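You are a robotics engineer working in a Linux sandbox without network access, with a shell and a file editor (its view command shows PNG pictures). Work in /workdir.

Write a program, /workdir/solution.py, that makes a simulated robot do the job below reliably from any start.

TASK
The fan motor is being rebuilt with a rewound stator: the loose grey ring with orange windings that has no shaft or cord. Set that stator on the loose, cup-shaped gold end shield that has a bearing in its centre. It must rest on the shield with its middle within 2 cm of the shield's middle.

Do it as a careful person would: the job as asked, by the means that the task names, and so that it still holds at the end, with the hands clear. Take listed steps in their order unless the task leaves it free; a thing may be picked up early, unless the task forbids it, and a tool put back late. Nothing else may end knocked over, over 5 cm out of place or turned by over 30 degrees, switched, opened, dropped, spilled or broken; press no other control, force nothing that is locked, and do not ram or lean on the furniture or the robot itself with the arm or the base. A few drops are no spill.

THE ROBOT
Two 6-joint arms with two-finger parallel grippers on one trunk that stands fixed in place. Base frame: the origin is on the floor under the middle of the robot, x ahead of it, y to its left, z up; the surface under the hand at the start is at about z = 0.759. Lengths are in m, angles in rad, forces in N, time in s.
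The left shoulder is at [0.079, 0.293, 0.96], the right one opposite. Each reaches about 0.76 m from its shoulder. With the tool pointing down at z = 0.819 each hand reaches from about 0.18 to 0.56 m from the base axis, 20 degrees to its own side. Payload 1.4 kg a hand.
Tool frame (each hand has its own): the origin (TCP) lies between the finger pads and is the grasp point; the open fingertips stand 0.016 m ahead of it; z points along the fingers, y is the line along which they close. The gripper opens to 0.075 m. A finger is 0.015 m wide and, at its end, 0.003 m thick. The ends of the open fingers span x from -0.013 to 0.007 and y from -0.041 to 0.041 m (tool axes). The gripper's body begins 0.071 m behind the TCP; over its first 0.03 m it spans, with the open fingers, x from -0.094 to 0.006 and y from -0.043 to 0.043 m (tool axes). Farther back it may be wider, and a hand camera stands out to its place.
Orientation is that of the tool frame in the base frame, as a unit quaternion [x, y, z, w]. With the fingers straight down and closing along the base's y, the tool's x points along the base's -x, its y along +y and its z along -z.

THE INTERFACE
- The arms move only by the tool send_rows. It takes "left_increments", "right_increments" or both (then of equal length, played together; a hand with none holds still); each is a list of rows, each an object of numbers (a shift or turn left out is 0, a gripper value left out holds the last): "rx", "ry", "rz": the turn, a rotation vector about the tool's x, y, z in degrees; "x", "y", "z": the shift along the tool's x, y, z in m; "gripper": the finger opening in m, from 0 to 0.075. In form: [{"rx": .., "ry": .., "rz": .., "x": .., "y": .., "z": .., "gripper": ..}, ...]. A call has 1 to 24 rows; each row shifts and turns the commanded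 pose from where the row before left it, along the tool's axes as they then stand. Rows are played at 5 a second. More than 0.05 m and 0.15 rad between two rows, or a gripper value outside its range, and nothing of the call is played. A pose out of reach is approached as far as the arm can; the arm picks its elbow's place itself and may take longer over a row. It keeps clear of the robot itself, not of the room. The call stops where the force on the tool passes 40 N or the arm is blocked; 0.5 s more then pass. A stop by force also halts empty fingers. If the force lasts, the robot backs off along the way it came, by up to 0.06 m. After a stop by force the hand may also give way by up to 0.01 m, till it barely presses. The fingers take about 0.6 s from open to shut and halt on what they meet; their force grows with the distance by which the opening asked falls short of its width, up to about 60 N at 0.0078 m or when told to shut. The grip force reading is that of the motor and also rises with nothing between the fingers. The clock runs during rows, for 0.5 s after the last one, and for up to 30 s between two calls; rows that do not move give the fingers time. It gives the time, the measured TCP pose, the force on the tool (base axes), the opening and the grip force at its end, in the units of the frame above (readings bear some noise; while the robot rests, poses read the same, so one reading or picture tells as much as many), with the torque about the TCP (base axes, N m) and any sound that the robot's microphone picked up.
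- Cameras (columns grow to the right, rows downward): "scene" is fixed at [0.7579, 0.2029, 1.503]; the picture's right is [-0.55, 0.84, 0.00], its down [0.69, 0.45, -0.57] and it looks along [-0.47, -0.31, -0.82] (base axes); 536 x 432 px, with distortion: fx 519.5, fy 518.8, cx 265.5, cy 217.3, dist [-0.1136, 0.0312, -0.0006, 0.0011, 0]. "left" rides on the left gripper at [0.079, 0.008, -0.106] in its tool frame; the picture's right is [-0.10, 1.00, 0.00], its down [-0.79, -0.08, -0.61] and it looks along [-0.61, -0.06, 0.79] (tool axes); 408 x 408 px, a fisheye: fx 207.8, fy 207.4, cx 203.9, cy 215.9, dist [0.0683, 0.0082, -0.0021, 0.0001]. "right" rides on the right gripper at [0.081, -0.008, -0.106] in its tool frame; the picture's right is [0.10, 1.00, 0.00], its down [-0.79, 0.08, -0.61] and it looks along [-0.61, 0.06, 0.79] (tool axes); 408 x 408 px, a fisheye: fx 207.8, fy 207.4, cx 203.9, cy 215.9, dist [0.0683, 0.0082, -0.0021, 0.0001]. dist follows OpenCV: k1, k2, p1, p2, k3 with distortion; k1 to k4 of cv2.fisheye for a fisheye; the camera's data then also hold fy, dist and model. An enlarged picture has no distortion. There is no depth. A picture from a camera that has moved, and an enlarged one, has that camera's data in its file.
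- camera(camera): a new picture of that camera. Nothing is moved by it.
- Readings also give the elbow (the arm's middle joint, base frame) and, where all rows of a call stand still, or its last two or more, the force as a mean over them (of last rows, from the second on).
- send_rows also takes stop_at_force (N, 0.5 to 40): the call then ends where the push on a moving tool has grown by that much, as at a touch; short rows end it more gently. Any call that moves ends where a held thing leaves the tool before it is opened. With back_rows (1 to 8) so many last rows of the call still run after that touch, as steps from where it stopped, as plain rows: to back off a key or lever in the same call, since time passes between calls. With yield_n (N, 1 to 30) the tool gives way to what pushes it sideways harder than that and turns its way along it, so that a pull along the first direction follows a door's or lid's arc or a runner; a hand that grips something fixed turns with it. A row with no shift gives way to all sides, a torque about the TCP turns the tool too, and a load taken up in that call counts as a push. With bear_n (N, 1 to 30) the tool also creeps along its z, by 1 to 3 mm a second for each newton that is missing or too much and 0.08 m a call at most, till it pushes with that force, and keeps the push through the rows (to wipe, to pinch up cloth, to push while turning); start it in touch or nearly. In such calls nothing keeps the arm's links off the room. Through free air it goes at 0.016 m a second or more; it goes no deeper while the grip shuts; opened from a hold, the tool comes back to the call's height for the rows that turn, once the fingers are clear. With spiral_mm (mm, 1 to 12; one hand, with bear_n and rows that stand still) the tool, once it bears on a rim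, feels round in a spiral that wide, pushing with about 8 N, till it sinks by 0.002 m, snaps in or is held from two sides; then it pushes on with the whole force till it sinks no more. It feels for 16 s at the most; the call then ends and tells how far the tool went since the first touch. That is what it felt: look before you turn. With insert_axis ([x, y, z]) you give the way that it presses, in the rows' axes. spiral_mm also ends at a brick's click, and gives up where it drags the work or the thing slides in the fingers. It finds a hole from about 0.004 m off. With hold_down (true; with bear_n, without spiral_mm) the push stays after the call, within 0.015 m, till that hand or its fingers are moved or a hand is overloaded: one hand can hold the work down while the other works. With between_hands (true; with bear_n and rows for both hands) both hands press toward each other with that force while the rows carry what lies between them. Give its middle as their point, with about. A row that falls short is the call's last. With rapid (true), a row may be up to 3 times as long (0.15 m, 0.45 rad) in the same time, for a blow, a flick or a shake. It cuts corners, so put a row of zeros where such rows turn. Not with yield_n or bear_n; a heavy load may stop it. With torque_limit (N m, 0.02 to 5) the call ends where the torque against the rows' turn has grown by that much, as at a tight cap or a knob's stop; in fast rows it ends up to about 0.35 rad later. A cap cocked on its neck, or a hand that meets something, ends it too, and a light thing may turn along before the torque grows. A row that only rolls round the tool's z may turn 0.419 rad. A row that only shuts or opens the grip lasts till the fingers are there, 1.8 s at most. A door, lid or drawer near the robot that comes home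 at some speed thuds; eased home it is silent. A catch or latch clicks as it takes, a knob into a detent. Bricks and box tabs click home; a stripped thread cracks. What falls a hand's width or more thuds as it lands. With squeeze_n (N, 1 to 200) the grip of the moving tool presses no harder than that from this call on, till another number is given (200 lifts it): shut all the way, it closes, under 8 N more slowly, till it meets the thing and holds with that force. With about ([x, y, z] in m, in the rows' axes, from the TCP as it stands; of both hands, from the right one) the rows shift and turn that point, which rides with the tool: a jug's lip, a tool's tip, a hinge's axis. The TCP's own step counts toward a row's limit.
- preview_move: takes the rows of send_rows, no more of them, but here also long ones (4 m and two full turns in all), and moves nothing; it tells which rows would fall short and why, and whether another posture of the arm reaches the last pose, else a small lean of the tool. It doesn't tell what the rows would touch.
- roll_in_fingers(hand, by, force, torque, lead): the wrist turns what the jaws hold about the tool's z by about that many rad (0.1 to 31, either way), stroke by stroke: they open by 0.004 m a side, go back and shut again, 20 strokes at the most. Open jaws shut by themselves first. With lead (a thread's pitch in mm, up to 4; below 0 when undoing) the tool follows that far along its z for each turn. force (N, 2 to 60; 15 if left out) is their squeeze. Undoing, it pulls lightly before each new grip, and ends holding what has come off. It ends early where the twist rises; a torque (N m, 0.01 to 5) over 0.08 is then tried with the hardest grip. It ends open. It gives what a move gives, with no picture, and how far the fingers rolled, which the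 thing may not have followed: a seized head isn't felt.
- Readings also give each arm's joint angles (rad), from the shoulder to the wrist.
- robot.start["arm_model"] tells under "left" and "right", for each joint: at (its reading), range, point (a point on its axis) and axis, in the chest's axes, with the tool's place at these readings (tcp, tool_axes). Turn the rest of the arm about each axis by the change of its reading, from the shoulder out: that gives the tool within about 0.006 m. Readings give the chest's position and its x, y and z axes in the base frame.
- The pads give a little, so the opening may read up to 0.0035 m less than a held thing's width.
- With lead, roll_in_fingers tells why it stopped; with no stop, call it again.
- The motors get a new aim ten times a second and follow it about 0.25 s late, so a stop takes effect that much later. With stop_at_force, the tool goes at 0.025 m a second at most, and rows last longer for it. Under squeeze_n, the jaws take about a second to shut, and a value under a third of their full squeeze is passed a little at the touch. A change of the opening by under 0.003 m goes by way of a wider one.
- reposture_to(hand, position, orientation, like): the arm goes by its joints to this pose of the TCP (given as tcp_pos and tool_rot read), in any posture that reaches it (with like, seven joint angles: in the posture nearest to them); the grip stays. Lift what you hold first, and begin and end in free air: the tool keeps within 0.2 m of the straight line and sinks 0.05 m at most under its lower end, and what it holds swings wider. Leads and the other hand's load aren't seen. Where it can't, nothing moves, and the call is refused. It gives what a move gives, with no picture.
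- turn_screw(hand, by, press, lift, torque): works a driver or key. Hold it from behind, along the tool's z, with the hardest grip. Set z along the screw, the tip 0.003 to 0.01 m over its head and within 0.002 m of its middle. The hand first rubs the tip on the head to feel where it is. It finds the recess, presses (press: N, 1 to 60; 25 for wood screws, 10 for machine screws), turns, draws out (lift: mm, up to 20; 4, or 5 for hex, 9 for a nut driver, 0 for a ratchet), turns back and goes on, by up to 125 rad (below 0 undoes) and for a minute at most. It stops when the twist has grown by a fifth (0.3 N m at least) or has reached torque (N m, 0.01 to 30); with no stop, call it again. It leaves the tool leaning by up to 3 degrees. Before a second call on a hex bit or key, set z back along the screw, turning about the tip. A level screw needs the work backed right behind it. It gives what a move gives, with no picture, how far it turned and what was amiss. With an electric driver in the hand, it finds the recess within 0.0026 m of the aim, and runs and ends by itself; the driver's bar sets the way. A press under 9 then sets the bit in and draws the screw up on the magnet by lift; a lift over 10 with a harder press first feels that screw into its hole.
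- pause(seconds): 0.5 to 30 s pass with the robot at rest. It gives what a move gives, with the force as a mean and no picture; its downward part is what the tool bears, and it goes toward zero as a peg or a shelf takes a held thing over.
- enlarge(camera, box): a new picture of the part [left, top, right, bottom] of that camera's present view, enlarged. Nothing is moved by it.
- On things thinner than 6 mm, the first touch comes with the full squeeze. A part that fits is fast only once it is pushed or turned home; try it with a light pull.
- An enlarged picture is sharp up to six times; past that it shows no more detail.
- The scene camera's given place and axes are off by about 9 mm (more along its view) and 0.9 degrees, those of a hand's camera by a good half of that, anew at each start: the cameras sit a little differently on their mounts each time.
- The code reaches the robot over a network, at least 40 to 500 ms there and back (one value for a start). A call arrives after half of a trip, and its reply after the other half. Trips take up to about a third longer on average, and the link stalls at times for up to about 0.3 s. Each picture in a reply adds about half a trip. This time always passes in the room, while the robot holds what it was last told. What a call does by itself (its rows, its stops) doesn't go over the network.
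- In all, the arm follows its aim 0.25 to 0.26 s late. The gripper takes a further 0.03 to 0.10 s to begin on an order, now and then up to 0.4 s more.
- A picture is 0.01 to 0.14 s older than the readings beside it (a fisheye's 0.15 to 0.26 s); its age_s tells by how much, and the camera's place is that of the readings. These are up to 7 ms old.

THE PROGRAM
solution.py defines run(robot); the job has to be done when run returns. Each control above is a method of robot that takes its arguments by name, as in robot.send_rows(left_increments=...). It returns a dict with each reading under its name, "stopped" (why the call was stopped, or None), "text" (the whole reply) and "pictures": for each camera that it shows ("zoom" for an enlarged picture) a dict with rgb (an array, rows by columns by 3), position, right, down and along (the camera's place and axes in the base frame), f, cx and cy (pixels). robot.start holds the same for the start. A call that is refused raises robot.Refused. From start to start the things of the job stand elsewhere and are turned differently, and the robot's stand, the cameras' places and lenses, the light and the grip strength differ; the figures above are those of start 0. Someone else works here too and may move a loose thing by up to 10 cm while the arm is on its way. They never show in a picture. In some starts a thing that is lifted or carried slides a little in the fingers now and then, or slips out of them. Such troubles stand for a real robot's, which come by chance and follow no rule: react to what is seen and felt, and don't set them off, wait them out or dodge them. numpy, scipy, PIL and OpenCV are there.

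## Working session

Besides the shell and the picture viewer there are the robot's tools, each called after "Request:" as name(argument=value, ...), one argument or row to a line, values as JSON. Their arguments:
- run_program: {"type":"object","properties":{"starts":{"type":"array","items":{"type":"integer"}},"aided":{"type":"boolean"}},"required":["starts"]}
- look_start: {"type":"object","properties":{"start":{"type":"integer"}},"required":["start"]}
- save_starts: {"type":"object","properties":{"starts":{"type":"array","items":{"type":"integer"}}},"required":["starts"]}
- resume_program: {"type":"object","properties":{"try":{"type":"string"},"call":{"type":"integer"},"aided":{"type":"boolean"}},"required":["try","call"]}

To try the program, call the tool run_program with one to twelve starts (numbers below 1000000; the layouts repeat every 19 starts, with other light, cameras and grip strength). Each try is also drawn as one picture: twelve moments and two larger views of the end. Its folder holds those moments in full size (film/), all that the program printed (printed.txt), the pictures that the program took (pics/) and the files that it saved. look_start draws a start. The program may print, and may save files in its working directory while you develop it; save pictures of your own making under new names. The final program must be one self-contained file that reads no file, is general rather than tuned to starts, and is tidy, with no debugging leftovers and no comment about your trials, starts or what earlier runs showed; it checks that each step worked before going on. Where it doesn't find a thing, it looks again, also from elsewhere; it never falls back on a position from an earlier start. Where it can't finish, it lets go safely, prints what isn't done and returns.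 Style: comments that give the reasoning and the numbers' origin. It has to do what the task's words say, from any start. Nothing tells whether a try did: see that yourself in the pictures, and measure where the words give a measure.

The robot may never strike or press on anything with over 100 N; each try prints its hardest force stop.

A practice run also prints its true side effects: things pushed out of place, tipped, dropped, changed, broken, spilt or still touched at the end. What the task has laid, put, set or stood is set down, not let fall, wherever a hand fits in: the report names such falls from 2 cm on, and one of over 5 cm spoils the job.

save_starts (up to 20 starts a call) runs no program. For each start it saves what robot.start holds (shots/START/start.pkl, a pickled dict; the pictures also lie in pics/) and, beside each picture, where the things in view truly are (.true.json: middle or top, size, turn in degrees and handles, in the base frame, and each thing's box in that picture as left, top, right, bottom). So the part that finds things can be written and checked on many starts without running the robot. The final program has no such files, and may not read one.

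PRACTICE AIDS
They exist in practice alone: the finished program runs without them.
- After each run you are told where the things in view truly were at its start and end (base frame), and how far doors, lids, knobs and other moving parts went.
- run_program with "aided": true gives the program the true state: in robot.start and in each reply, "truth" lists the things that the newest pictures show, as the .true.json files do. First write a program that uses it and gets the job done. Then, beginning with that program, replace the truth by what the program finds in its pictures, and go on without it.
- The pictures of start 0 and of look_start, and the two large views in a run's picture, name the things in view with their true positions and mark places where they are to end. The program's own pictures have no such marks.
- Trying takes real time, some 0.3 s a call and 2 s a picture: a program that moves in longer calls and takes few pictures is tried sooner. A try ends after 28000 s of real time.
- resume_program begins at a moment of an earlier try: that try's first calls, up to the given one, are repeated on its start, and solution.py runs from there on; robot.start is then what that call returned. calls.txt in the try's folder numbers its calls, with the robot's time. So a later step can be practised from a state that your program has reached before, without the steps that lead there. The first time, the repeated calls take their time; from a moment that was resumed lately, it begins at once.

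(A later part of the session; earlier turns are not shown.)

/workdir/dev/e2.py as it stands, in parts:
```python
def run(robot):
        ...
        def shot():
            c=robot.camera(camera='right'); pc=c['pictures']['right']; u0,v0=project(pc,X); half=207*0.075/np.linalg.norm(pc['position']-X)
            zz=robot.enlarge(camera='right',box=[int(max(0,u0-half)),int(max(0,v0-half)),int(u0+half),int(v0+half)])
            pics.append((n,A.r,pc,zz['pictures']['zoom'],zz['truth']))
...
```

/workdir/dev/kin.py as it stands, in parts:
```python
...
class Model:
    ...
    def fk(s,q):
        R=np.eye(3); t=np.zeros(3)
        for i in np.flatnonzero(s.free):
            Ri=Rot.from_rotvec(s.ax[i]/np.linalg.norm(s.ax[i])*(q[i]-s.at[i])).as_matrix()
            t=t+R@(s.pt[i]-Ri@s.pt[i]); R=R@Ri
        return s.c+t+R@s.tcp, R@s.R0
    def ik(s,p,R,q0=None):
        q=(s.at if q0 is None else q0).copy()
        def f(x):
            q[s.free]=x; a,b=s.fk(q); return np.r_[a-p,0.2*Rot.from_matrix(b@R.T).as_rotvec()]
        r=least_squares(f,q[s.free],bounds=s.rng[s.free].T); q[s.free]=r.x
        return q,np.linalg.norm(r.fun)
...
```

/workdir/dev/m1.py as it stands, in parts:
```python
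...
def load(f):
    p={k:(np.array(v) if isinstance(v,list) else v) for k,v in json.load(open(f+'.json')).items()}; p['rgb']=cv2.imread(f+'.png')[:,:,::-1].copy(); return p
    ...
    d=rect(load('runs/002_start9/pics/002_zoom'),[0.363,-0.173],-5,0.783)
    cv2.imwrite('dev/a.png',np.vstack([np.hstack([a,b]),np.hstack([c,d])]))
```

```bash
cd /workdir; cat > dev/a2.py <<'E'
import sys; sys.path.insert(0,'dev')
from kin import *
np.set_printoptions(precision=1,suppress=True,linewidth=200)
for st in (7,2):
    start,rec,pics=pickle.load(open(f'runs/005_start{st}/log.pkl','rb')); M=Model(start,'right')
    print('start',st)
    for i,(p,R,r) in enumerate(rec[:33]):
        q=np.array(r['right_joint angles']); pr=np.array(r['right_tcp_pos']); Rr=Rot.from_quat(r['right_tool_rot']).as_matrix()
        qc,e=M.ik(p,R,q); qr,e=M.ik(pr,Rr,q)
        if i==0: q0=qc
        print(i,'cmd-q0',(qc-q0)[M.free]*1e3,'lag',(qc-q)[M.free]*1e3,'fkerr',(M.fk(q)[0]-pr)*1e3,'err',(pr-p)*1e3)
E
python3 dev/a2.py
```

```text
start 7
0 cmd-q0 [0. 0. 0. 0. 0. 0.] lag [-2.1 -3.   2.9 -6.2 -0.2 -2. ] fkerr [-0.2 -0.1  0.1] err [-0.3  0.8  0.3]
1 cmd-q0 [  -0.    36.8   94.2 -131.1   -0.    -0. ] lag [-2.1  6.8  8.1 -8.3 -0.2 -2. ] fkerr [ 0.2 -0.3 -0. ] err [1.  0.2 3. ]
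2 cmd-q0 [  -0.    49.7  117.5 -167.2   -0.    -0. ] lag [ -0.1  12.7   5.4 -13.5  -0.2  -0. ] fkerr [-0.3 -0.2  0.2] err [-0.1  0.4  3.4]
3 cmd-q0 [   0.   64.  140. -204.    0.    0.] lag [-2.1  6.   4.9 -6.2 -0.2 -0. ] fkerr [-0.3 -0.  -0.3] err [1.1 0.  2.4]
4 cmd-q0 [  -0.    79.6  161.6 -241.3   -0.    -0. ] lag [ -0.1  11.6   4.6 -12.5  -0.2  -0. ] fkerr [-0.2 -0.2 -0. ] err [-0.1  0.3  3.2]
5 cmd-q0 [  -0.    96.7  182.4 -279.2   -0.    -0. ] lag [ -0.1   9.7   5.4 -10.4  -0.2  -0. ] fkerr [-0.3  0.1 -0.2] err [ 0.6 -0.3  3.1]
6 cmd-q0 [  -0.   115.3  202.4 -317.7   -0.    -0. ] lag [-0.1  9.3 10.3 -9.9 -0.2 -0. ] fkerr [ 0.5 -0.3  0.6] err [ 1.6 -0.8  3. ]
7 cmd-q0 [  -0.    96.7  182.4 -279.2   -0.    -0. ] lag [-0.1 -4.3 -4.6 -3.4 -0.2 -0. ] fkerr [-0.2  0.1  0.2] err [-2.4  1.2 -1.5]
8 cmd-q0 [  -0.    79.6  161.6 -241.3   -0.    -0. ] lag [ 1.9 -9.4 -2.4  5.5 -0.2 -0. ] fkerr [ 0.1 -0.1 -0.3] err [-0.6  0.  -1.8]
9 cmd-q0 [  -0.   64.  140. -204.    0.   -0.] lag [ -2.1 -11.   -5.1   9.8  -0.2  -0. ] fkerr [ 0.2 -0.2 -0.1] err [-0.4  0.7 -3. ]
10 cmd-q0 [  -0.    49.7  117.5 -167.2   -0.    -0. ] lag [-0.1 -2.3 -6.6  2.5 -0.2 -0. ] fkerr [-0.   0.1  0.1] err [-1.6  0.7 -1.8]
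11 cmd-q0 [  -0.    36.8   94.2 -131.1   -0.    -0. ] lag [-2.1 -7.2 -3.9  3.7 -0.2 -0. ] fkerr [-0.1  0.1 -0.2] err [-0.5  0.6 -1.8]
12 cmd-q0 [  18.4   37.    94.1 -131.1    0.    18.4] lag [ 7.3 -5.  -4.   3.7 -0.2  8.4] fkerr [-0.   0.1 -0.1] err [-1.4 -1.3 -1.6]
13 cmd-q0 [  36.8   37.4   93.7 -131.2    0.    36.8] lag [ 4.8 -4.6 -4.4  3.6 -0.2  5.8] fkerr [-0.3 -0.2 -0.1] err [-1.  -0.5 -1.6]
14 cmd-q0 [  55.2   38.2   93.1 -131.3    0.    55.2] lag [ 6.1 -3.8 -3.   0.5  1.8  8.2] fkerr [ 0.4 -0.   0. ] err [-1.9 -0.5 -1.2]
15 cmd-q0 [  73.6   39.2   92.2 -131.5    0.    73.6] lag [ 6.5  1.2 -3.9  0.3  1.8  8.5] fkerr [ 0.4 -0.1  0.3] err [-1.9 -0.6 -0.9]
16 cmd-q0 [  91.9   40.6   91.1 -131.7    0.    91.9] lag [ 0.8  0.5 -5.   0.1  1.8  2.8] fkerr [0.1 0.1 0. ] err [-1.6  0.5 -0.9]
17 cmd-q0 [  73.6   39.2   92.2 -131.5    0.    73.6] lag [-7.5 -0.8 -3.9  0.3  1.8 -6.5] fkerr [0.3 0.1 0. ] err [-0.7  2.1 -0.9]
18 cmd-q0 [  55.2   38.2   93.1 -131.3    0.    55.2] lag [-2.9  0.2 -3.   0.5  1.8 -3.8] fkerr [ 0.4 -0.1  0.1] err [-0.8  1.4 -0.7]
19 cmd-q0 [  36.8   37.4   93.7 -131.2    0.    36.8] lag [-2.2 -0.6 -2.4  0.6 -0.2 -1.2] fkerr [ 0.3 -0.1  0.4] err [-0.8  0.7 -1. ]
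20 cmd-q0 [  18.4   37.    94.1 -131.1    0.    18.4] lag [-0.7 -1.  -2.  -1.3 -0.2 -2.6] fkerr [ 0.1 -0.2  0.3] err [-1.   0.8 -0.8]
21 cmd-q0 [  -0.    36.8   94.2 -131.1   -0.     0. ] lag [-4.1 -0.2 -1.9 -1.3 -0.2 -3. ] fkerr [ 0.2 -0.1 -0. ] err [-0.7  1.2 -0.3]
22 cmd-q0 [  -0.    53.    80.6 -133.6    0.    -0. ] lag [-5.1 13.  -7.5 -3.8 -0.2 -3. ] fkerr [-0.1  0.2 -0.1] err [-1.7  1.8  0.8]
23 cmd-q0 [  -0.    69.    66.8 -135.8    0.    -0. ] lag [-4.1 10.  -8.3 -6.  -0.2 -3. ] fkerr [-0.  -0.2  0.4] err [-2.8  2.5 -0.1]
24 cmd-q0 [  -0.    84.9   52.8 -137.7    0.    -0. ] lag [-4.1 11.9 -7.3 -8.  -0.2 -3. ] fkerr [ 0.4 -0.1  0.1] err [-3.1  2.4  0.8]
25 cmd-q0 [  -0.   100.7   38.7 -139.4    0.    -0. ] lag [-2.1  9.7 -7.4 -9.6 -0.2 -0. ] fkerr [ 0.3 -0.2  0. ] err [-3.8  2.3  0.6]
26 cmd-q0 [  -0.   116.4   24.3 -140.7   -0.    -0. ] lag [-0.1  8.3 -7.7 -5.9 -0.2 -0.1] fkerr [-0.4 -0.1  0.1] err [-2.7  1.6  0.1]
27 cmd-q0 [  -0.   100.7   38.7 -139.4    0.    -0. ] lag [-2.1 -5.3  6.6 -4.6 -0.2 -0. ] fkerr [-0.1  0.1  0.4] err [ 0.9 -0.1  0.2]
28 cmd-q0 [  -0.    84.9   52.8 -137.7   -0.    -0. ] lag [-0.1 -6.1  8.7 -1.  -0.2 -0. ] fkerr [ 0.  -0.2 -0.1] err [ 2.  -0.9  0.8]
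29 cmd-q0 [  -0.    69.    66.8 -135.8    0.    -0. ] lag [-2.1 -8.   8.7  1.  -0.2 -2. ] fkerr [-0.1  0.1 -0.2] err [ 2.5 -0.8  0.5]
30 cmd-q0 [  -0.    53.    80.6 -133.6    0.    -0. ] lag [-2.1 -5.   6.5  3.2 -0.2 -2. ] fkerr [ 0.1  0.1 -0.1] err [ 2.4 -0.8  0.4]
31 cmd-q0 [   0.    36.8   94.2 -131.1    0.     0. ] lag [-2.1 -5.2  6.1  5.7 -0.2 -2. ] fkerr [ 0.2 -0.2  0. ] err [ 2.7 -0.8  0.1]
32 cmd-q0 [  0.   10.3  32.6 -42.9   0.    0. ] lag [ -2.1 -10.7  -2.5   6.8  -0.2  -2. ] fkerr [0.2 0.  0.4] err [ 0.3  0.2 -2.8]
start 2
0 cmd-q0 [0. 0. 0. 0. 0. 0.] lag [ -2.7  12.4 -11.6  -9.3  -3.3 -10. ] fkerr [ 0.3 -0.2  0.1] err [-4.5  0.4  1.6]
1 cmd-q0 [   0.     4.8  110.4 -115.2    0.    -0. ] lag [ -2.7  18.1   0.8  -2.5  -3.3 -10. ] fkerr [-0.4  0.2 -0.6] err [ 0.7  1.5 11.1]
2 cmd-q0 [   0.     9.   134.5 -143.5    0.     0. ] lag [ -2.7  10.4   7.9  -9.8  -3.3 -10. ] fkerr [-0.4  0.2 -0.1] err [0.4 1.4 7.8]
3 cmd-q0 [  -0.    14.4  156.7 -171.1   -0.     0. ] lag [ -2.7  10.7  11.1 -10.4  -3.3 -10. ] fkerr [0.1 0.3 0.6] err [0.7 1.6 8.5]
4 cmd-q0 [   0.    20.7  177.1 -197.9    0.     0. ] lag [ -2.7  10.1   8.5  -9.2  -3.3 -10. ] fkerr [-0.3  0.3 -0. ] err [0.8 1.5 7.9]
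5 cmd-q0 [   0.    28.   195.9 -224.    -0.     0. ] lag [ -2.7  15.4   4.3  -6.3  -3.3 -10. ] fkerr [0.2 0.1 0.2] err [0.5 1.7 9.5]
6 cmd-q0 [   0.    36.2  213.2 -249.4    0.     0. ] lag [ -2.7  13.6   6.5  -6.7  -3.3 -10. ] fkerr [0.4 0.3 0.5] err [0.7 1.7 9. ]
7 cmd-q0 [  -0.    28.   195.9 -224.    -0.     0. ] lag [ -2.7   5.4  -9.7   5.7  -3.3 -10. ] fkerr [-0.   0.3  0.3] err [-1.2  0.9 -0.1]
8 cmd-q0 [   0.    20.7  177.1 -197.9    0.    -0. ] lag [ -0.7  -3.9 -15.5   9.8  -2.3  -9. ] fkerr [-0.1 -0.5 -0.4] err [-2.2  0.2 -6.4]
9 cmd-q0 [   0.    14.4  156.7 -171.1   -0.    -0. ] lag [ -0.7 -10.3 -11.9   8.6  -2.3  -9. ] fkerr [ 0.2 -0.4  0.1] err [-2.3  0.2 -9.4]
10 cmd-q0 [  -0.     9.   134.5 -143.5   -0.    -0. ] lag [ -0.7 -17.6 -15.1  10.2  -2.3  -9. ] fkerr [-0.  -0.2 -0.5] err [ -3.   -0.4 -14. ]
11 cmd-q0 [  -0.     4.8  110.4 -115.2   -0.    -0. ] lag [ -0.7 -14.9 -14.2  10.5  -2.3  -9. ] fkerr [ 0.4  0.1 -0.1] err [ -2.7  -0.4 -12.5]
12 cmd-q0 [   7.6    4.8  110.2 -115.1    4.9    5.9] lag [  3.9 -14.8 -13.4   8.6   1.6  -3.1] fkerr [ 0.1 -0.2 -0.4] err [ -1.8  -2.4 -12. ]
13 cmd-q0 [  15.3    5.1  109.8 -114.8    9.8   11.7] lag [  7.5 -12.5 -13.9   8.9   6.5   1.7] fkerr [ 0.3 -0.2  0.5] err [ -1.3  -3.9 -11.8]
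14 cmd-q0 [  22.9    5.5  108.9 -114.4   14.7   17.6] lag [  6.2 -12.1  -8.7   5.3   9.4   3.6] fkerr [0.4 0.2 0.7] err [ -1.3  -3.  -10.3]
15 cmd-q0 [  30.5    6.2  107.8 -113.7   19.6   23.4] lag [  6.8 -11.5 -11.8   6.    9.3   2.5] fkerr [ 0.  -0.1 -0.3] err [ -1.3  -3.1 -10. ]
16 cmd-q0 [  38.1    6.9  106.3 -112.9   24.5   29.3] lag [  6.4 -10.7  -8.3   3.8   8.2   1.3] fkerr [ 0.2 -0.2  0.8] err [-1.1 -2.8 -9.6]
17 cmd-q0 [  30.5    6.2  107.8 -113.7   19.6   23.4] lag [  1.8 -11.5  -6.8   3.    5.3  -2.5] fkerr [ 0.1 -0.2  0.5] err [-1.7 -0.5 -9.3]
18 cmd-q0 [  22.9    5.5  108.9 -114.4   14.7   17.6] lag [ -1.8 -12.1  -5.7   2.3   0.4  -8.4] fkerr [ 0.3 -0.7  0.5] err [-2.4  1.5 -9.3]
19 cmd-q0 [  15.3    5.1  109.8 -114.8    9.8   11.7] lag [  0.5 -12.5  -4.9   1.9  -0.5  -9.3] fkerr [ 0.3 -0.2  0.1] err [-1.8 -0.4 -8.9]
20 cmd-q0 [   7.6    4.8  110.2 -115.1    4.9    5.9] lag [ -2.1 -14.8  -4.4   1.6  -2.4 -10.1] fkerr [-0.3  0.4 -0.7] err [-1.8  0.2 -9.2]
21 cmd-q0 [   0.     4.8  110.4 -115.2    0.     0. ] lag [ -0.7 -14.9  -2.2   1.5  -2.3  -9. ] fkerr [ 0.4 -0.3 -0.1] err [-1.8  0.3 -9.1]
22 cmd-q0 [ -0.   27.1  69.7 -96.8  -0.   -0. ] lag [-2.7  4.4 -7.9  3.9 -2.3 -9. ] fkerr [-0.2  0.5  0.3] err [-1.   0.8 -0.2]
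23 cmd-q0 [ -0.   50.5  26.7 -77.2  -0.   -0. ] lag [-0.7 13.8 -7.9  4.5 -2.3 -9. ] fkerr [-0.3 -0.4  0.2] err [0.2 0.8 5.5]
24 cmd-q0 [ -0.   75.2 -19.1 -56.1  -0.   -0. ] lag [ -0.7  13.6 -12.7   6.6  -2.3  -9. ] fkerr [ 0.  -0.3  0.1] err [-0.7  0.6  3.9]
25 cmd-q0 [ -0.  101.7 -68.4 -33.2  -0.   -0. ] lag [-0.7 12.  -8.1  4.5 -2.3 -9. ] fkerr [0.  0.1 0.3] err [-0.1  0.3  4.4]
26 cmd-q0 [  -0.   130.3 -122.2   -8.    -0.    -0. ] lag [ -0.7  12.6 -11.8   7.6  -2.3  -9. ] fkerr [ 0.1 -0.2 -0.2] err [-0.2  0.6  4.2]
27 cmd-q0 [ -0.  101.7 -68.4 -33.2  -0.   -0. ] lag [-0.7 -7.   3.9  1.5 -2.3 -9. ] fkerr [0.2 0.  0. ] err [ 0.3  0.6 -2.5]
28 cmd-q0 [ -0.   75.2 -19.1 -56.1  -0.   -0. ] lag [ -0.7 -19.4   8.3  -4.4  -2.3  -9. ] fkerr [-0.1  0.   0.3] err [-0.6  0.2 -9.2]
29 cmd-q0 [ -0.   50.5  26.7 -77.2  -0.   -0. ] lag [ -0.7 -14.2  -1.9  -0.5  -2.3  -9. ] fkerr [-0.1  0.3  0.1] err [-1.6 -0.4 -9.1]
30 cmd-q0 [ -0.   27.1  69.7 -96.8  -0.   -0. ] lag [ -0.7 -15.6   4.1  -6.1  -2.3  -9. ] fkerr [-0.2 -0.2 -0.2] err [-1.4  0.1 -8. ]
31 cmd-q0 [  -0.     4.8  110.4 -115.2    0.    -0. ] lag [ -0.7 -16.9   6.8  -5.5  -2.3  -9. ] fkerr [ 0.1  0.5 -0.2] err [-1.  -0.3 -7.7]
32 cmd-q0 [  0.   -0.6  40.8 -40.1   0.   -0. ] lag [  1.3 -18.3 -10.9   4.5  -2.3  -7. ] fkerr [ 0.1 -0.6 -0.2] err [ -2.1  -1.  -13.8]
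```

```bash
cd /workdir; cat > dev/vis.py <<'E'
import cv2
import numpy as np
from scipy.spatial.transform import Rotation

MM = 0.001
UP = np.array([0.0, 0.0, 1.0])
BENCH_Z = 0.759


def turn(rotvec):
    return Rotation.from_rotvec(rotvec).as_matrix()


def rotvec(matrix):
    return Rotation.from_matrix(matrix).as_rotvec()


def unit(v):
    return v / (np.linalg.norm(v, axis=-1, keepdims=True) + 1e-12)


class View:
    """One picture with its camera model and the channels that the search works on."""

    def __init__(self, picture, shift=0.0):
        self.picture = picture
        self.eye = np.array(picture["position"], float) + shift
        axes = np.array([picture[k] for k in ("right", "down", "along")], float)
        self.axes = Rotation.from_matrix(axes).as_matrix()
        self.height, self.width = picture["rgb"].shape[:2]
        log = np.log(cv2.GaussianBlur(picture["rgb"].astype(np.float32), (0, 0), 0.7) + 12.0)
        red, green, blue = cv2.split(log)
        self.channels = cv2.merge([(red + green + blue) / 3, red - green, green - blue])

    def project(self, points):
        x, y, z = np.moveaxis((points - self.eye) @ self.axes.T, -1, 0)
        pic = self.picture
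        model, k = pic.get("model"), pic.get("dist")
        if model == "fisheye":
            r = np.hypot(x, y) + 1e-12
            angle = np.minimum(np.arctan2(r, z), 1.6)
            scale = angle * np.polyval([*k[::-1], 1], angle ** 2) / r
            a, b = x * scale, y * scale
        else:
            a, b = x / np.maximum(z, 1e-3), y / np.maximum(z, 1e-3)
            if model == "radial":
                r2 = np.minimum(a * a + b * b, 1.0)
                scale = 1 + k[0] * r2 + k[1] * r2 ** 2 + k[4] * r2 ** 3
                a, b = (a * scale + 2 * k[2] * a * b + k[3] * (r2 + 2 * a * a),
                        b * scale + 2 * k[3] * a * b + k[2] * (r2 + 2 * b * b))
        return np.stack([pic["cx"] + pic["f"] * a, pic["cy"] + pic.get("fy", pic["f"]) * b], -1)

    def contains(self, uv, margin=2):
        return ((uv >= margin) & (uv <= [self.width - 1 - margin, self.height - 1 - margin])).all(-1)

    def sample(self, uv):
        flat = np.clip(uv.reshape(len(uv), -1, 2), -1e4, 1e4).astype(np.float32)
        out = cv2.remap(self.channels, flat, None, cv2.INTER_LINEAR, borderMode=cv2.BORDER_REPLICATE)
        return out.reshape(uv.shape[:-1] + (3,))

    def scale(self, point):
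        """Pixels per metre across the line of sight at a point."""
        ray = unit(point - self.eye)
        side = unit(np.cross(ray, self.axes[1]))
        steps = self.project(point + MM * np.array([side, np.cross(ray, side)])) - self.project(point)
        return np.sqrt(abs(np.linalg.det(steps))) / MM

    def plan(self, centre, half, step):
        n = int(round(half / step))
        grid = np.arange(-n, n + 1) * step
        points = centre + np.stack(np.broadcast_arrays(grid[:, None], grid[None, :], 0.0), -1)
        uv = self.project(points)
        return points, self.sample(uv), self.contains(uv)


ANY, LIGHTER, DARKER, COPPER = range(4)


def circle(radius, z, count, centre=(0.0, 0.0)):
    a = (np.arange(count) + 0.5) * 2 * np.pi / count
    out = np.stack([np.cos(a), np.sin(a), 0 * a], -1)
    return out * radius + [*centre, z], np.cross(UP, out)


def four_times(points, tangents):
    turns = [turn(UP * k * np.pi / 2) for k in range(4)]
    return np.vstack([points @ t.T for t in turns]), np.vstack([tangents @ t.T for t in turns])


def bundle(curves):
    points, tangents, kinds, weights = zip(*[
        (p, t, np.full(len(p), kind), np.full(len(p), weight)) for p, t, kind, weight in curves])
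    return np.vstack(points), np.vstack(tangents), np.hstack(kinds), np.hstack(weights)


class Stator:
    name = "stator"
    REST = 23 * MM
    FLAT, CORNER, STACK, BORE = 36.5 * MM, 44 * MM, 6.5 * MM, 21 * MM
    HOLE_AT, HOLE = 28 * MM, 2.3 * MM
    COIL_R, COIL_Z, COIL_WIDE, COIL_HIGH = 27.3 * MM, 15.5 * MM, 4.8 * MM, 6.5 * MM

    def solid(self, p, slack=0.0):
        r, z = np.hypot(p[..., 0], p[..., 1]), abs(p[..., 2])
        stack = ((abs(p[..., :2]).max(-1) < self.FLAT + slack) & (r < self.CORNER + slack)
                 & (r > self.BORE - slack) & (z < self.STACK + slack))
        above = np.maximum(z - self.COIL_Z, 0)
        coil = np.hypot((r - self.COIL_R) / (self.COIL_WIDE + slack), above / (self.COIL_HIGH + slack)) < 1
        return stack | coil

    def hides(self, points, eye, slack=-0.4 * MM):
        steps = np.arange(1, 150, 1.5)[:, None, None] * MM
        return self.solid(points + steps * unit(eye - points), slack).any(0)

    def coil_outline(self, eye, z):
        middle, along = circle(self.COIL_R, z, 64)
        out = np.cross(along, UP)
        ray = eye - middle
        phase = np.arctan2(ray[:, 2] / self.COIL_HIGH, (ray * out).sum(1) / self.COIL_WIDE)
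        for side in (1, -1):
            a = (phase - side * np.pi / 2)[:, None]
            points = middle + out * self.COIL_WIDE * np.cos(a) + UP * self.COIL_HIGH * np.sin(a)
            yield points, side * along

    def edges(self, eye, round_only=False):
        curves = [(p, t, COPPER, 0.3) for p, t in self.coil_outline(eye, self.COIL_Z)]
        if not round_only:
            s = np.linspace(-20 * MM, 20 * MM, 17)
            arc, arc_along = circle(self.CORNER, 0.0, 120)
            corner = abs(arc[:, :2]).max(1) < self.FLAT - 0.5 * MM
            for z in (self.STACK, -self.STACK):
                flat = np.stack([0 * s + self.FLAT, s, 0 * s + z], -1)
                curves.append((*four_times(flat, np.tile([0.0, 1.0, 0.0], (len(s), 1))), ANY, 1.0))
                curves.append((arc[corner] + z * UP, arc_along[corner], ANY, 0.6))
            curves.append((*four_times(*circle(self.HOLE, self.STACK, 10, [self.HOLE_AT] * 2)), LIGHTER, 1.0))
            curves.append((*circle(self.BORE, -self.STACK, 48), ANY, 0.6))
        model = bundle(curves)
        seen = ~self.hides(model[0], eye)
        return [part[seen] for part in model]


class Shield:
    name = "shield"
    REST = 24 * MM
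    FLAT, ROUND, RIM, NOTCH = 36.5 * MM, 14 * MM, 34.6 * MM, 10 * MM
    HOLE_AT, HOLE = 28.2 * MM, 2 * MM
    BEARING_Z = -13 * MM
    R1, R2, R3 = 3 * MM, 5.6 * MM, 8.8 * MM

    def edges(self, eye, round_only=False):
        curves = [(*circle(r, self.BEARING_Z, n), kind, 1.0) for r, n, kind in
                  ((self.R1, 12, LIGHTER), (self.R2, 24, DARKER), (self.R3, 32, LIGHTER))]
        rim, along = circle(self.RIM, 0.0, 96)
        whole = round_only | (abs(rim[:, :2]).min(1) > self.NOTCH)
        curves.append((rim[whole], along[whole], ANY, 0.7))
        if not round_only:
            inset = self.FLAT - self.ROUND
            s = np.linspace(self.NOTCH, inset, 7)
            s = np.r_[s, -s]
            flat = np.stack([0 * s + self.FLAT, s, 0 * s], -1)
            curves.append((*four_times(flat, np.tile([0.0, 1.0, 0.0], (len(s), 1))), ANY, 1.0))
            arc, along = circle(self.ROUND, 0.0, 44, [inset] * 2)
            curves.append((*four_times(arc[:11], along[:11]), ANY, 1.0))
            curves.append((*four_times(*circle(self.HOLE, 0.0, 8, [self.HOLE_AT] * 2)), ANY, 0.7))
        model = bundle(curves)
        points = model[0]
        at_rim = points + (eye - points) * (-points[:, 2] / (eye[2] - points[:, 2] + 1e-9))[:, None]
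        seen = (points[:, 2] == 0) | (np.hypot(at_rim[:, 0], at_rim[:, 1]) < self.RIM)
        return [part[seen] for part in model]


STATOR, SHIELD = Stator(), Shield()


class Pose:
    def __init__(self, rot, pos):
        self.rot, self.pos = np.array(rot, float), np.array(pos, float)

    def __call__(self, points):
        return points @ self.rot.T + self.pos

    def local(self, points):
        return (points - self.pos) @ self.rot

    def __mul__(self, other):
        return Pose(self.rot @ other.rot, self(other.pos))

    def inverse(self):
        return Pose(self.rot.T, -self.pos @ self.rot)

    def nudged(self, delta):
        return Pose(turn(delta[3:]) @ self.rot, self.pos + delta[:3])


def edge_profiles(view, part, pose, reach, round_only=False, hidden=None):
    points, tangents, kinds, weights = part.edges(pose.local(view.eye), round_only)
    uv = view.project(pose(points))
    keep = view.contains(uv, 4)
    if hidden:
        keep &= ~hidden(pose(points))
    if keep.sum() < 20:
        return None
    points, tangents, kinds, weights, uv = (a[keep] for a in (points, tangents, kinds, weights, uv))
    along = unit(view.project(pose(points + 1e-4 * tangents)) - uv)
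    normal = np.stack([-along[:, 1], along[:, 0]], -1)
    scale = view.scale(pose.pos)
    step = max(0.5, 0.15 * MM * scale)
    n = int(np.ceil(reach * scale / step)) + 3
    offsets = np.arange(-n, n + 1) * step
    line = uv[:, None] + offsets[None, :, None] * normal[:, None]
    values = sum(view.sample(line + k * 0.5 * MM * scale * along[:, None]) for k in (-1, 0, 1)) / 3
    jump = values[:, 4:] - values[:, :-4]
    strength = np.choose(kinds[:, None], [np.linalg.norm(jump, axis=-1), jump[..., 0], -jump[..., 0],
                                          -jump[..., 1]])
    return points, uv, normal, weights, offsets[2:-2], np.maximum(strength, 0)


def nearest_edges(offsets, strength, spread):
    middle, before, after = strength[:, 1:-1], strength[:, :-2], strength[:, 2:]
    peak = (middle >= before) & (middle > after)
    merit = peak * middle / (middle + 0.12) * np.exp(-0.5 * (offsets[1:-1] / spread) ** 2)
    rows, best = np.arange(len(merit)), merit.argmax(1)
    a, b, c = before[rows, best], middle[rows, best], after[rows, best]
    fraction = np.clip(0.5 * (a - c) / np.minimum(a - 2 * b + c, -1e-6), -0.5, 0.5)
    return offsets[1:-1][best] + fraction * (offsets[1] - offsets[0]), merit[rows, best]


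def support(view, part, pose, spread, hidden=None, round_only=False):
    found = edge_profiles(view, part, pose, 2.5 * spread, round_only, hidden)
    if found is None:
        return 0.0
    _, _, _, weights, offsets, strength = found
    _, merit = nearest_edges(offsets, strength, max(spread * view.scale(pose.pos), 0.7))
    return float(np.average(merit, weights=weights))


def refine(view, part, pose, spreads, prior, slack, round_only=False, hidden=None):
    for spread in spreads:
        found = edge_profiles(view, part, pose, 2.5 * spread, round_only, hidden)
        if found is None:
            break
        points, uv, normal, weights, offsets, strength = found
        spread_px = max(spread * view.scale(pose.pos), 0.7)
        miss, merit = nearest_edges(offsets, strength, spread_px)
        jacobian = np.stack([((view.project(pose.nudged(1e-5 * d)(points)) - uv) * normal).sum(1) / 1e-5
                             for d in np.eye(6)], 1)
        astray = np.r_[pose.pos - prior.pos, np.cross(prior.rot[:, 2], pose.rot[:, 2])]
        pull = np.diag(np.r_[[slack[0]] * 3, slack[1], slack[1], slack[1]] ** -2.0)
        if not round_only:
            pull[3:, 3:] -= 0.999 * np.outer(pose.rot[:, 2], pose.rot[:, 2]) / slack[1] ** 2
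        delta = np.zeros(6)
        for _ in range(4):
            w = weights * merit / (1 + (2 * (miss - jacobian @ delta) / spread_px) ** 2) / spread_px ** 2
            delta = np.linalg.solve(jacobian.T @ (w[:, None] * jacobian) + pull,
                                    jacobian.T @ (w * miss) - pull @ astray)
        pose = pose.nudged(delta)
    return pose


def ring_filter(step, bands):
    n = int(max(b[1] for b in bands) / step) + 1
    r = np.hypot(*np.mgrid[-n:n + 1, -n:n + 1]) * step
    masks = [(r >= inner) & (r < outer) for inner, outer, _ in bands]
    return sum(weight * mask / mask.sum() for mask, (_, _, weight) in zip(masks, bands)).astype(np.float32)


def peaks(score, points, count, apart):
    score, out = score.copy(), []
    for _ in range(count):
        best = np.unravel_index(score.argmax(), score.shape)
        if score[best] <= 0:
            break
        out.append((float(score[best]), points[best]))
        score[np.linalg.norm(points - points[best], axis=-1) < apart] = 0
    return out


def seeds(view, part, near, radius):
    if part is STATOR:
        step = 1.0 * MM
        points, plan, inside = view.plan(near + UP * part.COIL_Z, radius + 45 * MM, step)
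        copper = np.clip(plan[..., 1] - np.median(plan[..., 1][inside]) if inside.any() else plan[..., 1], 0, 0.5) * inside
        score = cv2.filter2D(copper.astype(np.float32), -1, ring_filter(step, [(0, 15 * MM, -0.3), (23 * MM, 32 * MM, 1), (36 * MM, 44 * MM, -0.7)]))
        lift = part.COIL_Z
    else:
        step = 0.4 * MM
        points, plan, inside = view.plan(near + UP * part.BEARING_Z, radius + 12 * MM, step)
        light = np.ascontiguousarray(plan[..., 0])
        kernel = ring_filter(step, [(0, 2.6 * MM, -0.3), (3.3 * MM, 5.3 * MM, 0.5), (6 * MM, 8.4 * MM, -0.7), (9.1 * MM, 11 * MM, 0.5)])
        score = cv2.filter2D(light, -1, kernel) * inside
        lift = part.BEARING_Z
    score[np.linalg.norm((points - near)[..., :2], axis=-1) > radius] = 0
    return [(s, p - UP * lift) for s, p in peaks(score, points, 2, 10 * MM)]


def locate(view, part, near, radius, hidden=None, slack=(0.02, 0.07)):
    best = (0.0, None)
    found = seeds(view, part, near, radius)
    for strength, seed in found:
        if strength < 0.7 * found[0][0]:
            continue
        prior = Pose(np.eye(3), seed)
        pose = refine(view, part, prior, np.array([2.5, 2, 1.5, 1]) * MM if part is STATOR else np.array([1, 1, 0.7]) * MM,
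                      prior, (slack[0], 0.3 * slack[1]), True, hidden)
        turned = [Pose(pose.rot @ turn(UP * a), pose.pos) for a in np.radians(np.arange(0, 90, 5))]
        merits = [support(view, part, p, 1.5 * MM, hidden) for p in turned]
        for k in np.argsort(merits)[-3:]:
            pose = refine(view, part, turned[k], np.array([2, 2, 1.5, 1.2, 0.9, 0.7, 0.5, 0.5]) * MM, prior, slack, False, hidden)
            best = max(best, (support(view, part, pose, 0.4 * MM, hidden), pose), key=lambda b: b[0])
    return best
E
cat > dev/util.py <<'E'
import sys,pickle,json,glob,time; sys.path.insert(0,'dev')
import numpy as np,cv2
np.set_printoptions(precision=1,suppress=True,linewidth=200)
def load(f):
    p={k:(np.array(v) if isinstance(v,list) else v) for k,v in json.load(open(f+'.json')).items()}; p['rgb']=cv2.imread(f+'.png')[:,:,::-1].copy(); return p
def draw(view,items,txt='',sz=400,hidden=None):
    k=sz/max(view.width,view.height); im=cv2.resize(view.picture['rgb'][:,:,::-1],None,fx=k,fy=k,interpolation=cv2.INTER_CUBIC)
    c=np.zeros((sz,sz,3),np.uint8); c[:im.shape[0],:im.shape[1]]=im[:sz,:sz]
    for part,pose in items:
        if pose is None: continue
        P,T,K,W=part.edges(pose.local(view.eye))
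        for (u,v),kk in zip(view.project(pose(P)),K):
            if abs(u)<1e4 and abs(v)<1e4: cv2.circle(c,(int(((u+.5)*k-.5)*16),int(((v+.5)*k-.5)*16)),int(16*sz/500),[(0,255,0),(255,0,255),(0,0,255),(255,255,0)][kk],-1,cv2.LINE_AA,4)
    cv2.putText(c,txt,(3,14),0,.45,(0,255,255),1); return c
def sheet(ims,cols,f='dev/a.png'):
    ims=list(ims)
    while len(ims)%cols: ims.append(ims[0]*0)
    cv2.imwrite(f,np.vstack([np.hstack(ims[i:i+cols]) for i in range(0,len(ims),cols)]))
def truth(r,n): return [t for t in r if t['name']==n][0]
E
cat > dev/t1.py <<'E'
from util import *
from vis import *
ims=[];data=[]
for st in (7,16,2):
    start,rec,pics=pickle.load(open(f'runs/005_start{st}/log.pkl','rb'))
    for i,(n,r,pc,z,tr) in enumerate(pics):
        part=(STATOR,SHIELD)[n]; T=truth(start['truth'],('rewound stator','front end shield')[n]); near=np.r_[T['centre'][:2],BENCH_Z+part.REST]
        v=View(z); t0=time.time(); s,p=locate(v,part,near,0.04)
        cam=Pose(v.axes.T,v.eye)
        yaw=(np.degrees(np.arctan2(p.rot[1,0],p.rot[0,0]))-T['yaw']+45)%90-45
        print(st,i,part.name,'%.2f'%s,(p.pos-near)*1e3,np.degrees(p.rot[:2,2]),'%.1f'%yaw,'%.2fs'%(time.time()-t0))
        data.append((n,z,p.rot,p.pos))
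        if i in (0,2,8,10): ims.append(draw(v,[(part,p)],f'{st} {i} {s:.2f}'))
sheet(ims,4); pickle.dump(data,open('dev/fits.pkl','wb'))
E
python3 dev/t1.py
```

```text
7 0 stator 0.57 [-8.9 13.   4. ] [ 3.2 -2. ] -4.5 0.41s
7 1 stator 0.54 [-8.  13.4  4.1] [ 3.3 -2.1] -4.4 0.34s
7 2 stator 0.43 [-6.6 11.8  3.8] [ 3.4 -2.2] -4.3 0.40s
7 3 stator 0.53 [-8.3 12.9  4.5] [ 3.3 -2. ] -4.4 0.44s
7 4 stator 0.60 [-10.1  13.1   4.4] [ 3.6 -2.4] -4.2 0.43s
7 5 stator 0.53 [-8.3 12.6  4.2] [ 3.2 -2. ] -4.4 0.43s
7 6 stator 0.60 [-7.3 13.7  5.5] [ 3.3 -1.8] -4.4 0.44s
7 7 stator 0.55 [-8.2 13.1  4.3] [ 3.3 -2. ] -4.4 0.44s
7 8 shield 0.42 [-14.2  -9.9   2. ] [3.9 0.3] -2.9 0.23s
7 9 shield 0.44 [-13.1 -10.9   4.4] [ 5.5 -1.3] -1.3 0.22s
7 10 shield 0.44 [-12.7  -9.7   2.1] [-1.   0.4] -5.8 0.19s
7 11 shield 0.43 [-12.8 -10.9   4.2] [ 4.8 -0.3] -2.0 0.17s
7 12 shield 0.42 [-13.9 -11.1   1.4] [ 1.5 -0.6] -3.3 0.17s
7 13 shield 0.44 [-13.2  -9.5   1.3] [0.2 2.9] -4.9 0.15s
7 14 shield 0.48 [-12.1  -8.3   1.3] [4.4 1. ] -4.7 0.19s
7 15 shield 0.43 [-14.   -9.5   1.1] [1.1 2.3] -4.8 0.15s
16 0 stator 0.47 [ 8.9 11.8  0.4] [-1.3  1.1] 2.4 0.30s
16 1 stator 0.48 [ 7.8 11.8 -0.1] [-1.3  1.2] 2.3 0.31s
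16 2 stator 0.48 [ 5.5 12.9  0.2] [-1.4  1.4] 2.4 0.38s
16 3 stator 0.48 [ 6.7 12.6  0.6] [-1.3  1.2] 2.4 0.40s
16 4 stator 0.48 [ 7.5 13.4  1.8] [-1.2  1. ] 2.4 0.40s
16 5 stator 0.49 [ 8.1 10.6  0.8] [-1.3  1. ] 2.2 0.40s
16 6 stator 0.47 [ 9.1 10.  -0.5] [-1.3  1. ] 2.1 0.39s
16 7 stator 0.49 [ 8.2 10.8  0.7] [-1.3  1. ] 2.2 0.35s
16 8 shield 0.44 [ 2.5 21.4  7.3] [-2.2  1.6] 2.0 0.17s
16 9 shield 0.41 [ 1.2 21.4  6.7] [-1.8  1.4] 1.8 0.17s
16 10 shield 0.38 [-0.3 20.1  6.8] [-1.5  1.9] 0.9 0.15s
16 11 shield 0.41 [ 0.5 21.1  7.7] [-1.8  1.9] 1.5 0.15s
16 12 shield 0.40 [ 0.3 22.8  7.8] [-1.6  1.6] 0.9 0.15s
16 13 shield 0.40 [ 2.3 20.4  7.8] [-1.7  1.8] 1.3 0.16s
16 14 shield 0.45 [ 3.4 19.7  6.8] [-1.9  1.5] 1.4 0.18s
16 15 shield 0.42 [ 2.1 20.5  7.8] [-1.7  1.8] 1.3 0.18s
2 0 stator 0.45 [ -5.8 -18.8  -4. ] [3.9 3.9] 2.8 0.40s
2 1 stator 0.44 [ -5.1 -17.9  -4.5] [3.7 3.5] 2.9 0.38s
2 2 stator 0.32 [ -3.1 -14.8  -6.4] [ 1.6 -0.2] 2.1 0.37s
2 3 stator 0.39 [ -3.9 -15.7  -4.5] [2.6 1.9] 2.9 0.34s
2 4 stator 0.45 [ -3.7 -13.5  -3.1] [3.4 3.4] 3.1 0.41s
2 5 stator 0.37 [ -3.7 -16.2  -5.2] [2.2 0.6] 2.7 0.39s
2 6 stator 0.47 [ -3.8 -17.9  -2.5] [4.1 4.1] 2.6 0.42s
2 7 stator 0.38 [ -4.4 -16.1  -4.1] [2.6 2.8] 2.9 0.36s
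2 8 shield 0.39 [  5.2 -24.1   3.2] [2.9 0.4] 3.1 0.20s
2 9 shield 0.37 [  5.8 -21.9   2.1] [1.9 1.1] 1.3 0.18s
2 10 shield 0.37 [  6.  -19.5   1.7] [2.  0.7] 1.7 0.22s
2 11 shield 0.37 [  5.7 -20.8   2.4] [ 1.9 -0.5] 1.4 0.21s
2 12 shield 0.37 [  5.7 -20.1   4. ] [ 2.9 -0.8] 3.1 0.21s
2 13 shield 0.37 [  6.6 -21.6   3. ] [2.7 0.1] 2.5 0.21s
2 14 shield 0.39 [  8.3 -23.5   4.2] [3.  0.1] 2.8 0.19s
2 15 shield 0.37 [  6.3 -22.3   3.5] [ 3.3 -0.4] 3.1 0.20s
```

View /workdir/dev/a.png

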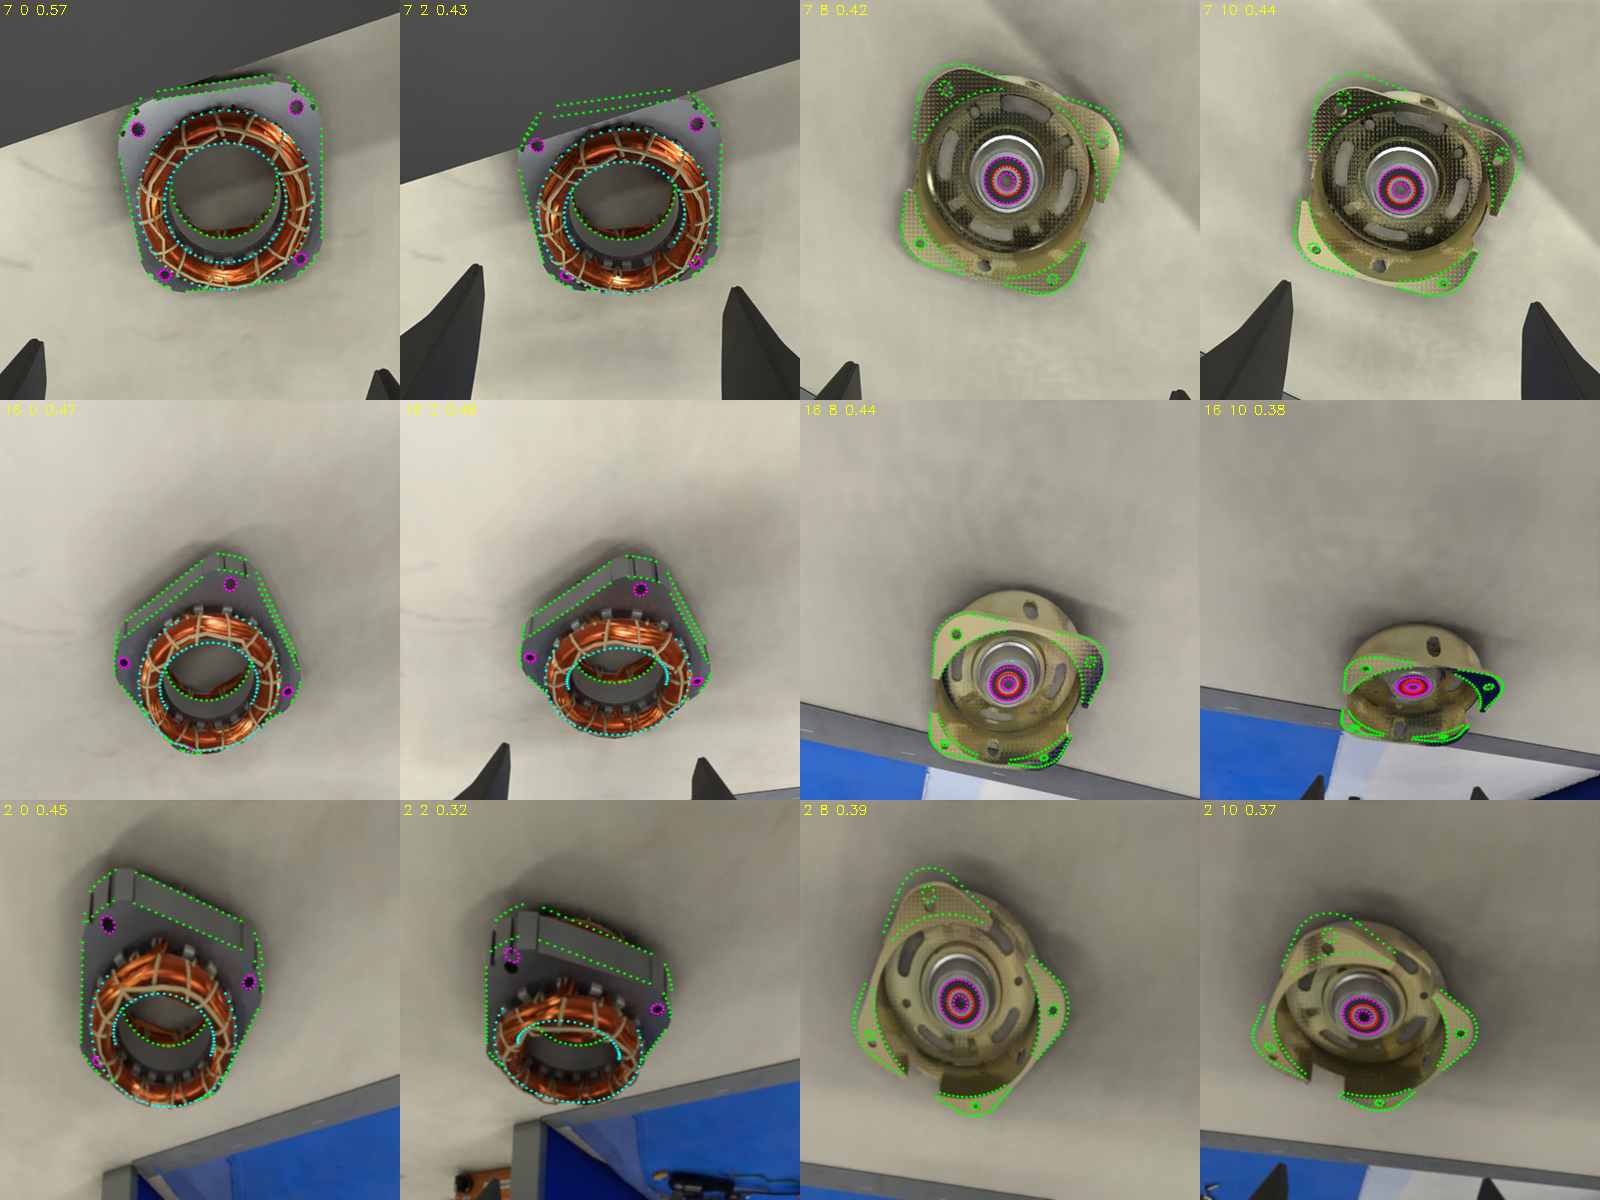

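```bash
cd /workdir; cat > dev/t2.py <<'E'
from util import *
from vis import *
data=pickle.load(open('dev/fits.pkl','rb'))
D=[[(View(z),Pose(R,t)) for k,(n,z,R,t) in enumerate(data) if n==m and k%2==0] for m in (0,1)]
for f,m,c in (('runs/002_start0/pics/001_zoom',0,[.558,-.098]),('runs/002_start0/pics/002_zoom',1,[.45,.059]),('runs/002_start9/pics/001_zoom',0,[.231,-.455]),('runs/002_start9/pics/002_zoom',1,[.363,-.173]),('runs/004_start1/pics/004_zoom',0,[.268,-.387]),('runs/004_start1/pics/017_zoom',1,[.309,-.171]),('runs/004_start12/pics/004_zoom',0,[.62,-.037]),('runs/004_start12/pics/017_zoom',1,[.39,.035])):
    v=View(load(f)); part=(STATOR,SHIELD)[m]; D[m].append((v,locate(v,part,np.r_[c,0.782],0.04)[1]))
def ev(m,keep=False,sp=(1.5,1,.7,.5,.4)):
    part=(STATOR,SHIELD)[m]; s=[]
    for i,(v,p) in enumerate(D[m]):
        q=refine(v,part,p,np.array(sp)*MM,Pose(np.eye(3),p.pos),(0.02,0.07)); s.append(support(v,part,q,0.3*MM))
        if keep: D[m][i]=(v,q)
    return np.mean(s)
def scan(m,name,ds):
    part=(STATOR,SHIELD)[m]; v0=getattr(part,name); r=[]
    for d in ds: setattr(part,name,v0+d*MM); r.append(ev(m))
    b=v0+ds[int(np.argmax(r))]*MM; setattr(part,name,b); ev(m,True); print(part.name,name,'%.2f'%(b*1e3),np.round(np.array(r)*1000),flush=True)
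scan(1,'BEARING_Z',[-3,-2,-1,0,1,2,3,4]); ev(1,True,(3,3,2,2,1,1,.5))
for it in range(2):
    ds=np.array([-2,-1,0,1,2])*(0.4,0.15)[it]
    for n in ('BEARING_Z','FLAT','ROUND','RIM','HOLE_AT','HOLE','R1','R2','R3'): scan(1,n,ds*(3 if n=='ROUND' else 1))
    for n in ('STACK','CORNER','BORE','HOLE_AT','HOLE','COIL_R','COIL_Z','COIL_WIDE','COIL_HIGH'): scan(0,n,ds)
sheet([draw(v,[((STATOR,SHIELD)[m],p)],sz=530) for m in (0,1) for v,p in D[m][-7:-5]+D[m][-4:]],3)
E
time python3 dev/t2.py
```

```text
shield BEARING_Z -15.00 [392. 394. 386. 367. 351. 312. 287. 280.]
shield BEARING_Z -15.80 [457. 454. 444. 426. 407.]
shield FLAT 36.10 [475. 490. 458. 402. 365.]
shield ROUND 16.40 [445. 466. 490. 521. 538.]
shield RIM 34.20 [506. 541. 538. 489. 473.]
shield HOLE_AT 27.80 [539. 553. 542. 529. 528.]
shield HOLE 1.60 [533. 554. 553. 528. 519.]
shield R1 3.80 [550. 550. 554. 572. 582.]
shield R2 6.00 [524. 537. 582. 601. 557.]
shield R3 8.80 [509. 539. 601. 588. 525.]
stator STACK 6.90 [386. 406. 437. 462. 455.]
stator CORNER 44.00 [439. 454. 462. 448. 435.]
stator BORE 21.00 [429. 444. 462. 450. 432.]
stator HOLE_AT 28.00 [397. 440. 462. 419. 391.]
stator HOLE 2.30 [400. 464. 469. 400. 374.]
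stator COIL_R 27.70 [467. 465. 471. 473. 472.]
stator COIL_Z 16.30 [472. 472. 473. 476. 479.]
stator COIL_WIDE 4.80 [469. 474. 478. 472. 460.]
stator COIL_HIGH 7.30 [475. 477. 478. 480. 481.]
shield BEARING_Z -15.80 [595. 599. 602. 602. 597.]
shield FLAT 35.95 [608. 612. 602. 583. 563.]
shield ROUND 16.40 [597. 608. 612. 603. 590.]
shield RIM 34.20 [591. 602. 612. 610. 595.]
shield HOLE_AT 27.80 [608. 612. 612. 609. 604.]
shield HOLE 1.75 [597. 604. 613. 616. 615.]
shield R1 3.80 [611. 617. 617. 611. 601.]
shield R2 5.85 [609. 620. 617. 601. 582.]
shield R3 8.95 [574. 598. 620. 626. 611.]
stator STACK 7.05 [459. 471. 481. 484. 482.]
stator CORNER 44.00 [479. 483. 485. 480. 473.]
stator BORE 21.15 [470. 478. 484. 488. 483.]
stator HOLE_AT 28.00 [469. 486. 487. 476. 458.]
stator HOLE 2.15 [498. 504. 487. 457. 428.]
stator COIL_R 27.70 [502. 504. 504. 503. 501.]
stator COIL_Z 16.60 [502. 503. 504. 504. 504.]
stator COIL_WIDE 4.65 [505. 505. 505. 503. 501.]
stator COIL_HIGH 7.60 [505. 505. 506. 506. 508.]
real	1m57.669s
user	1m56.889s
sys	0m0.234s
```

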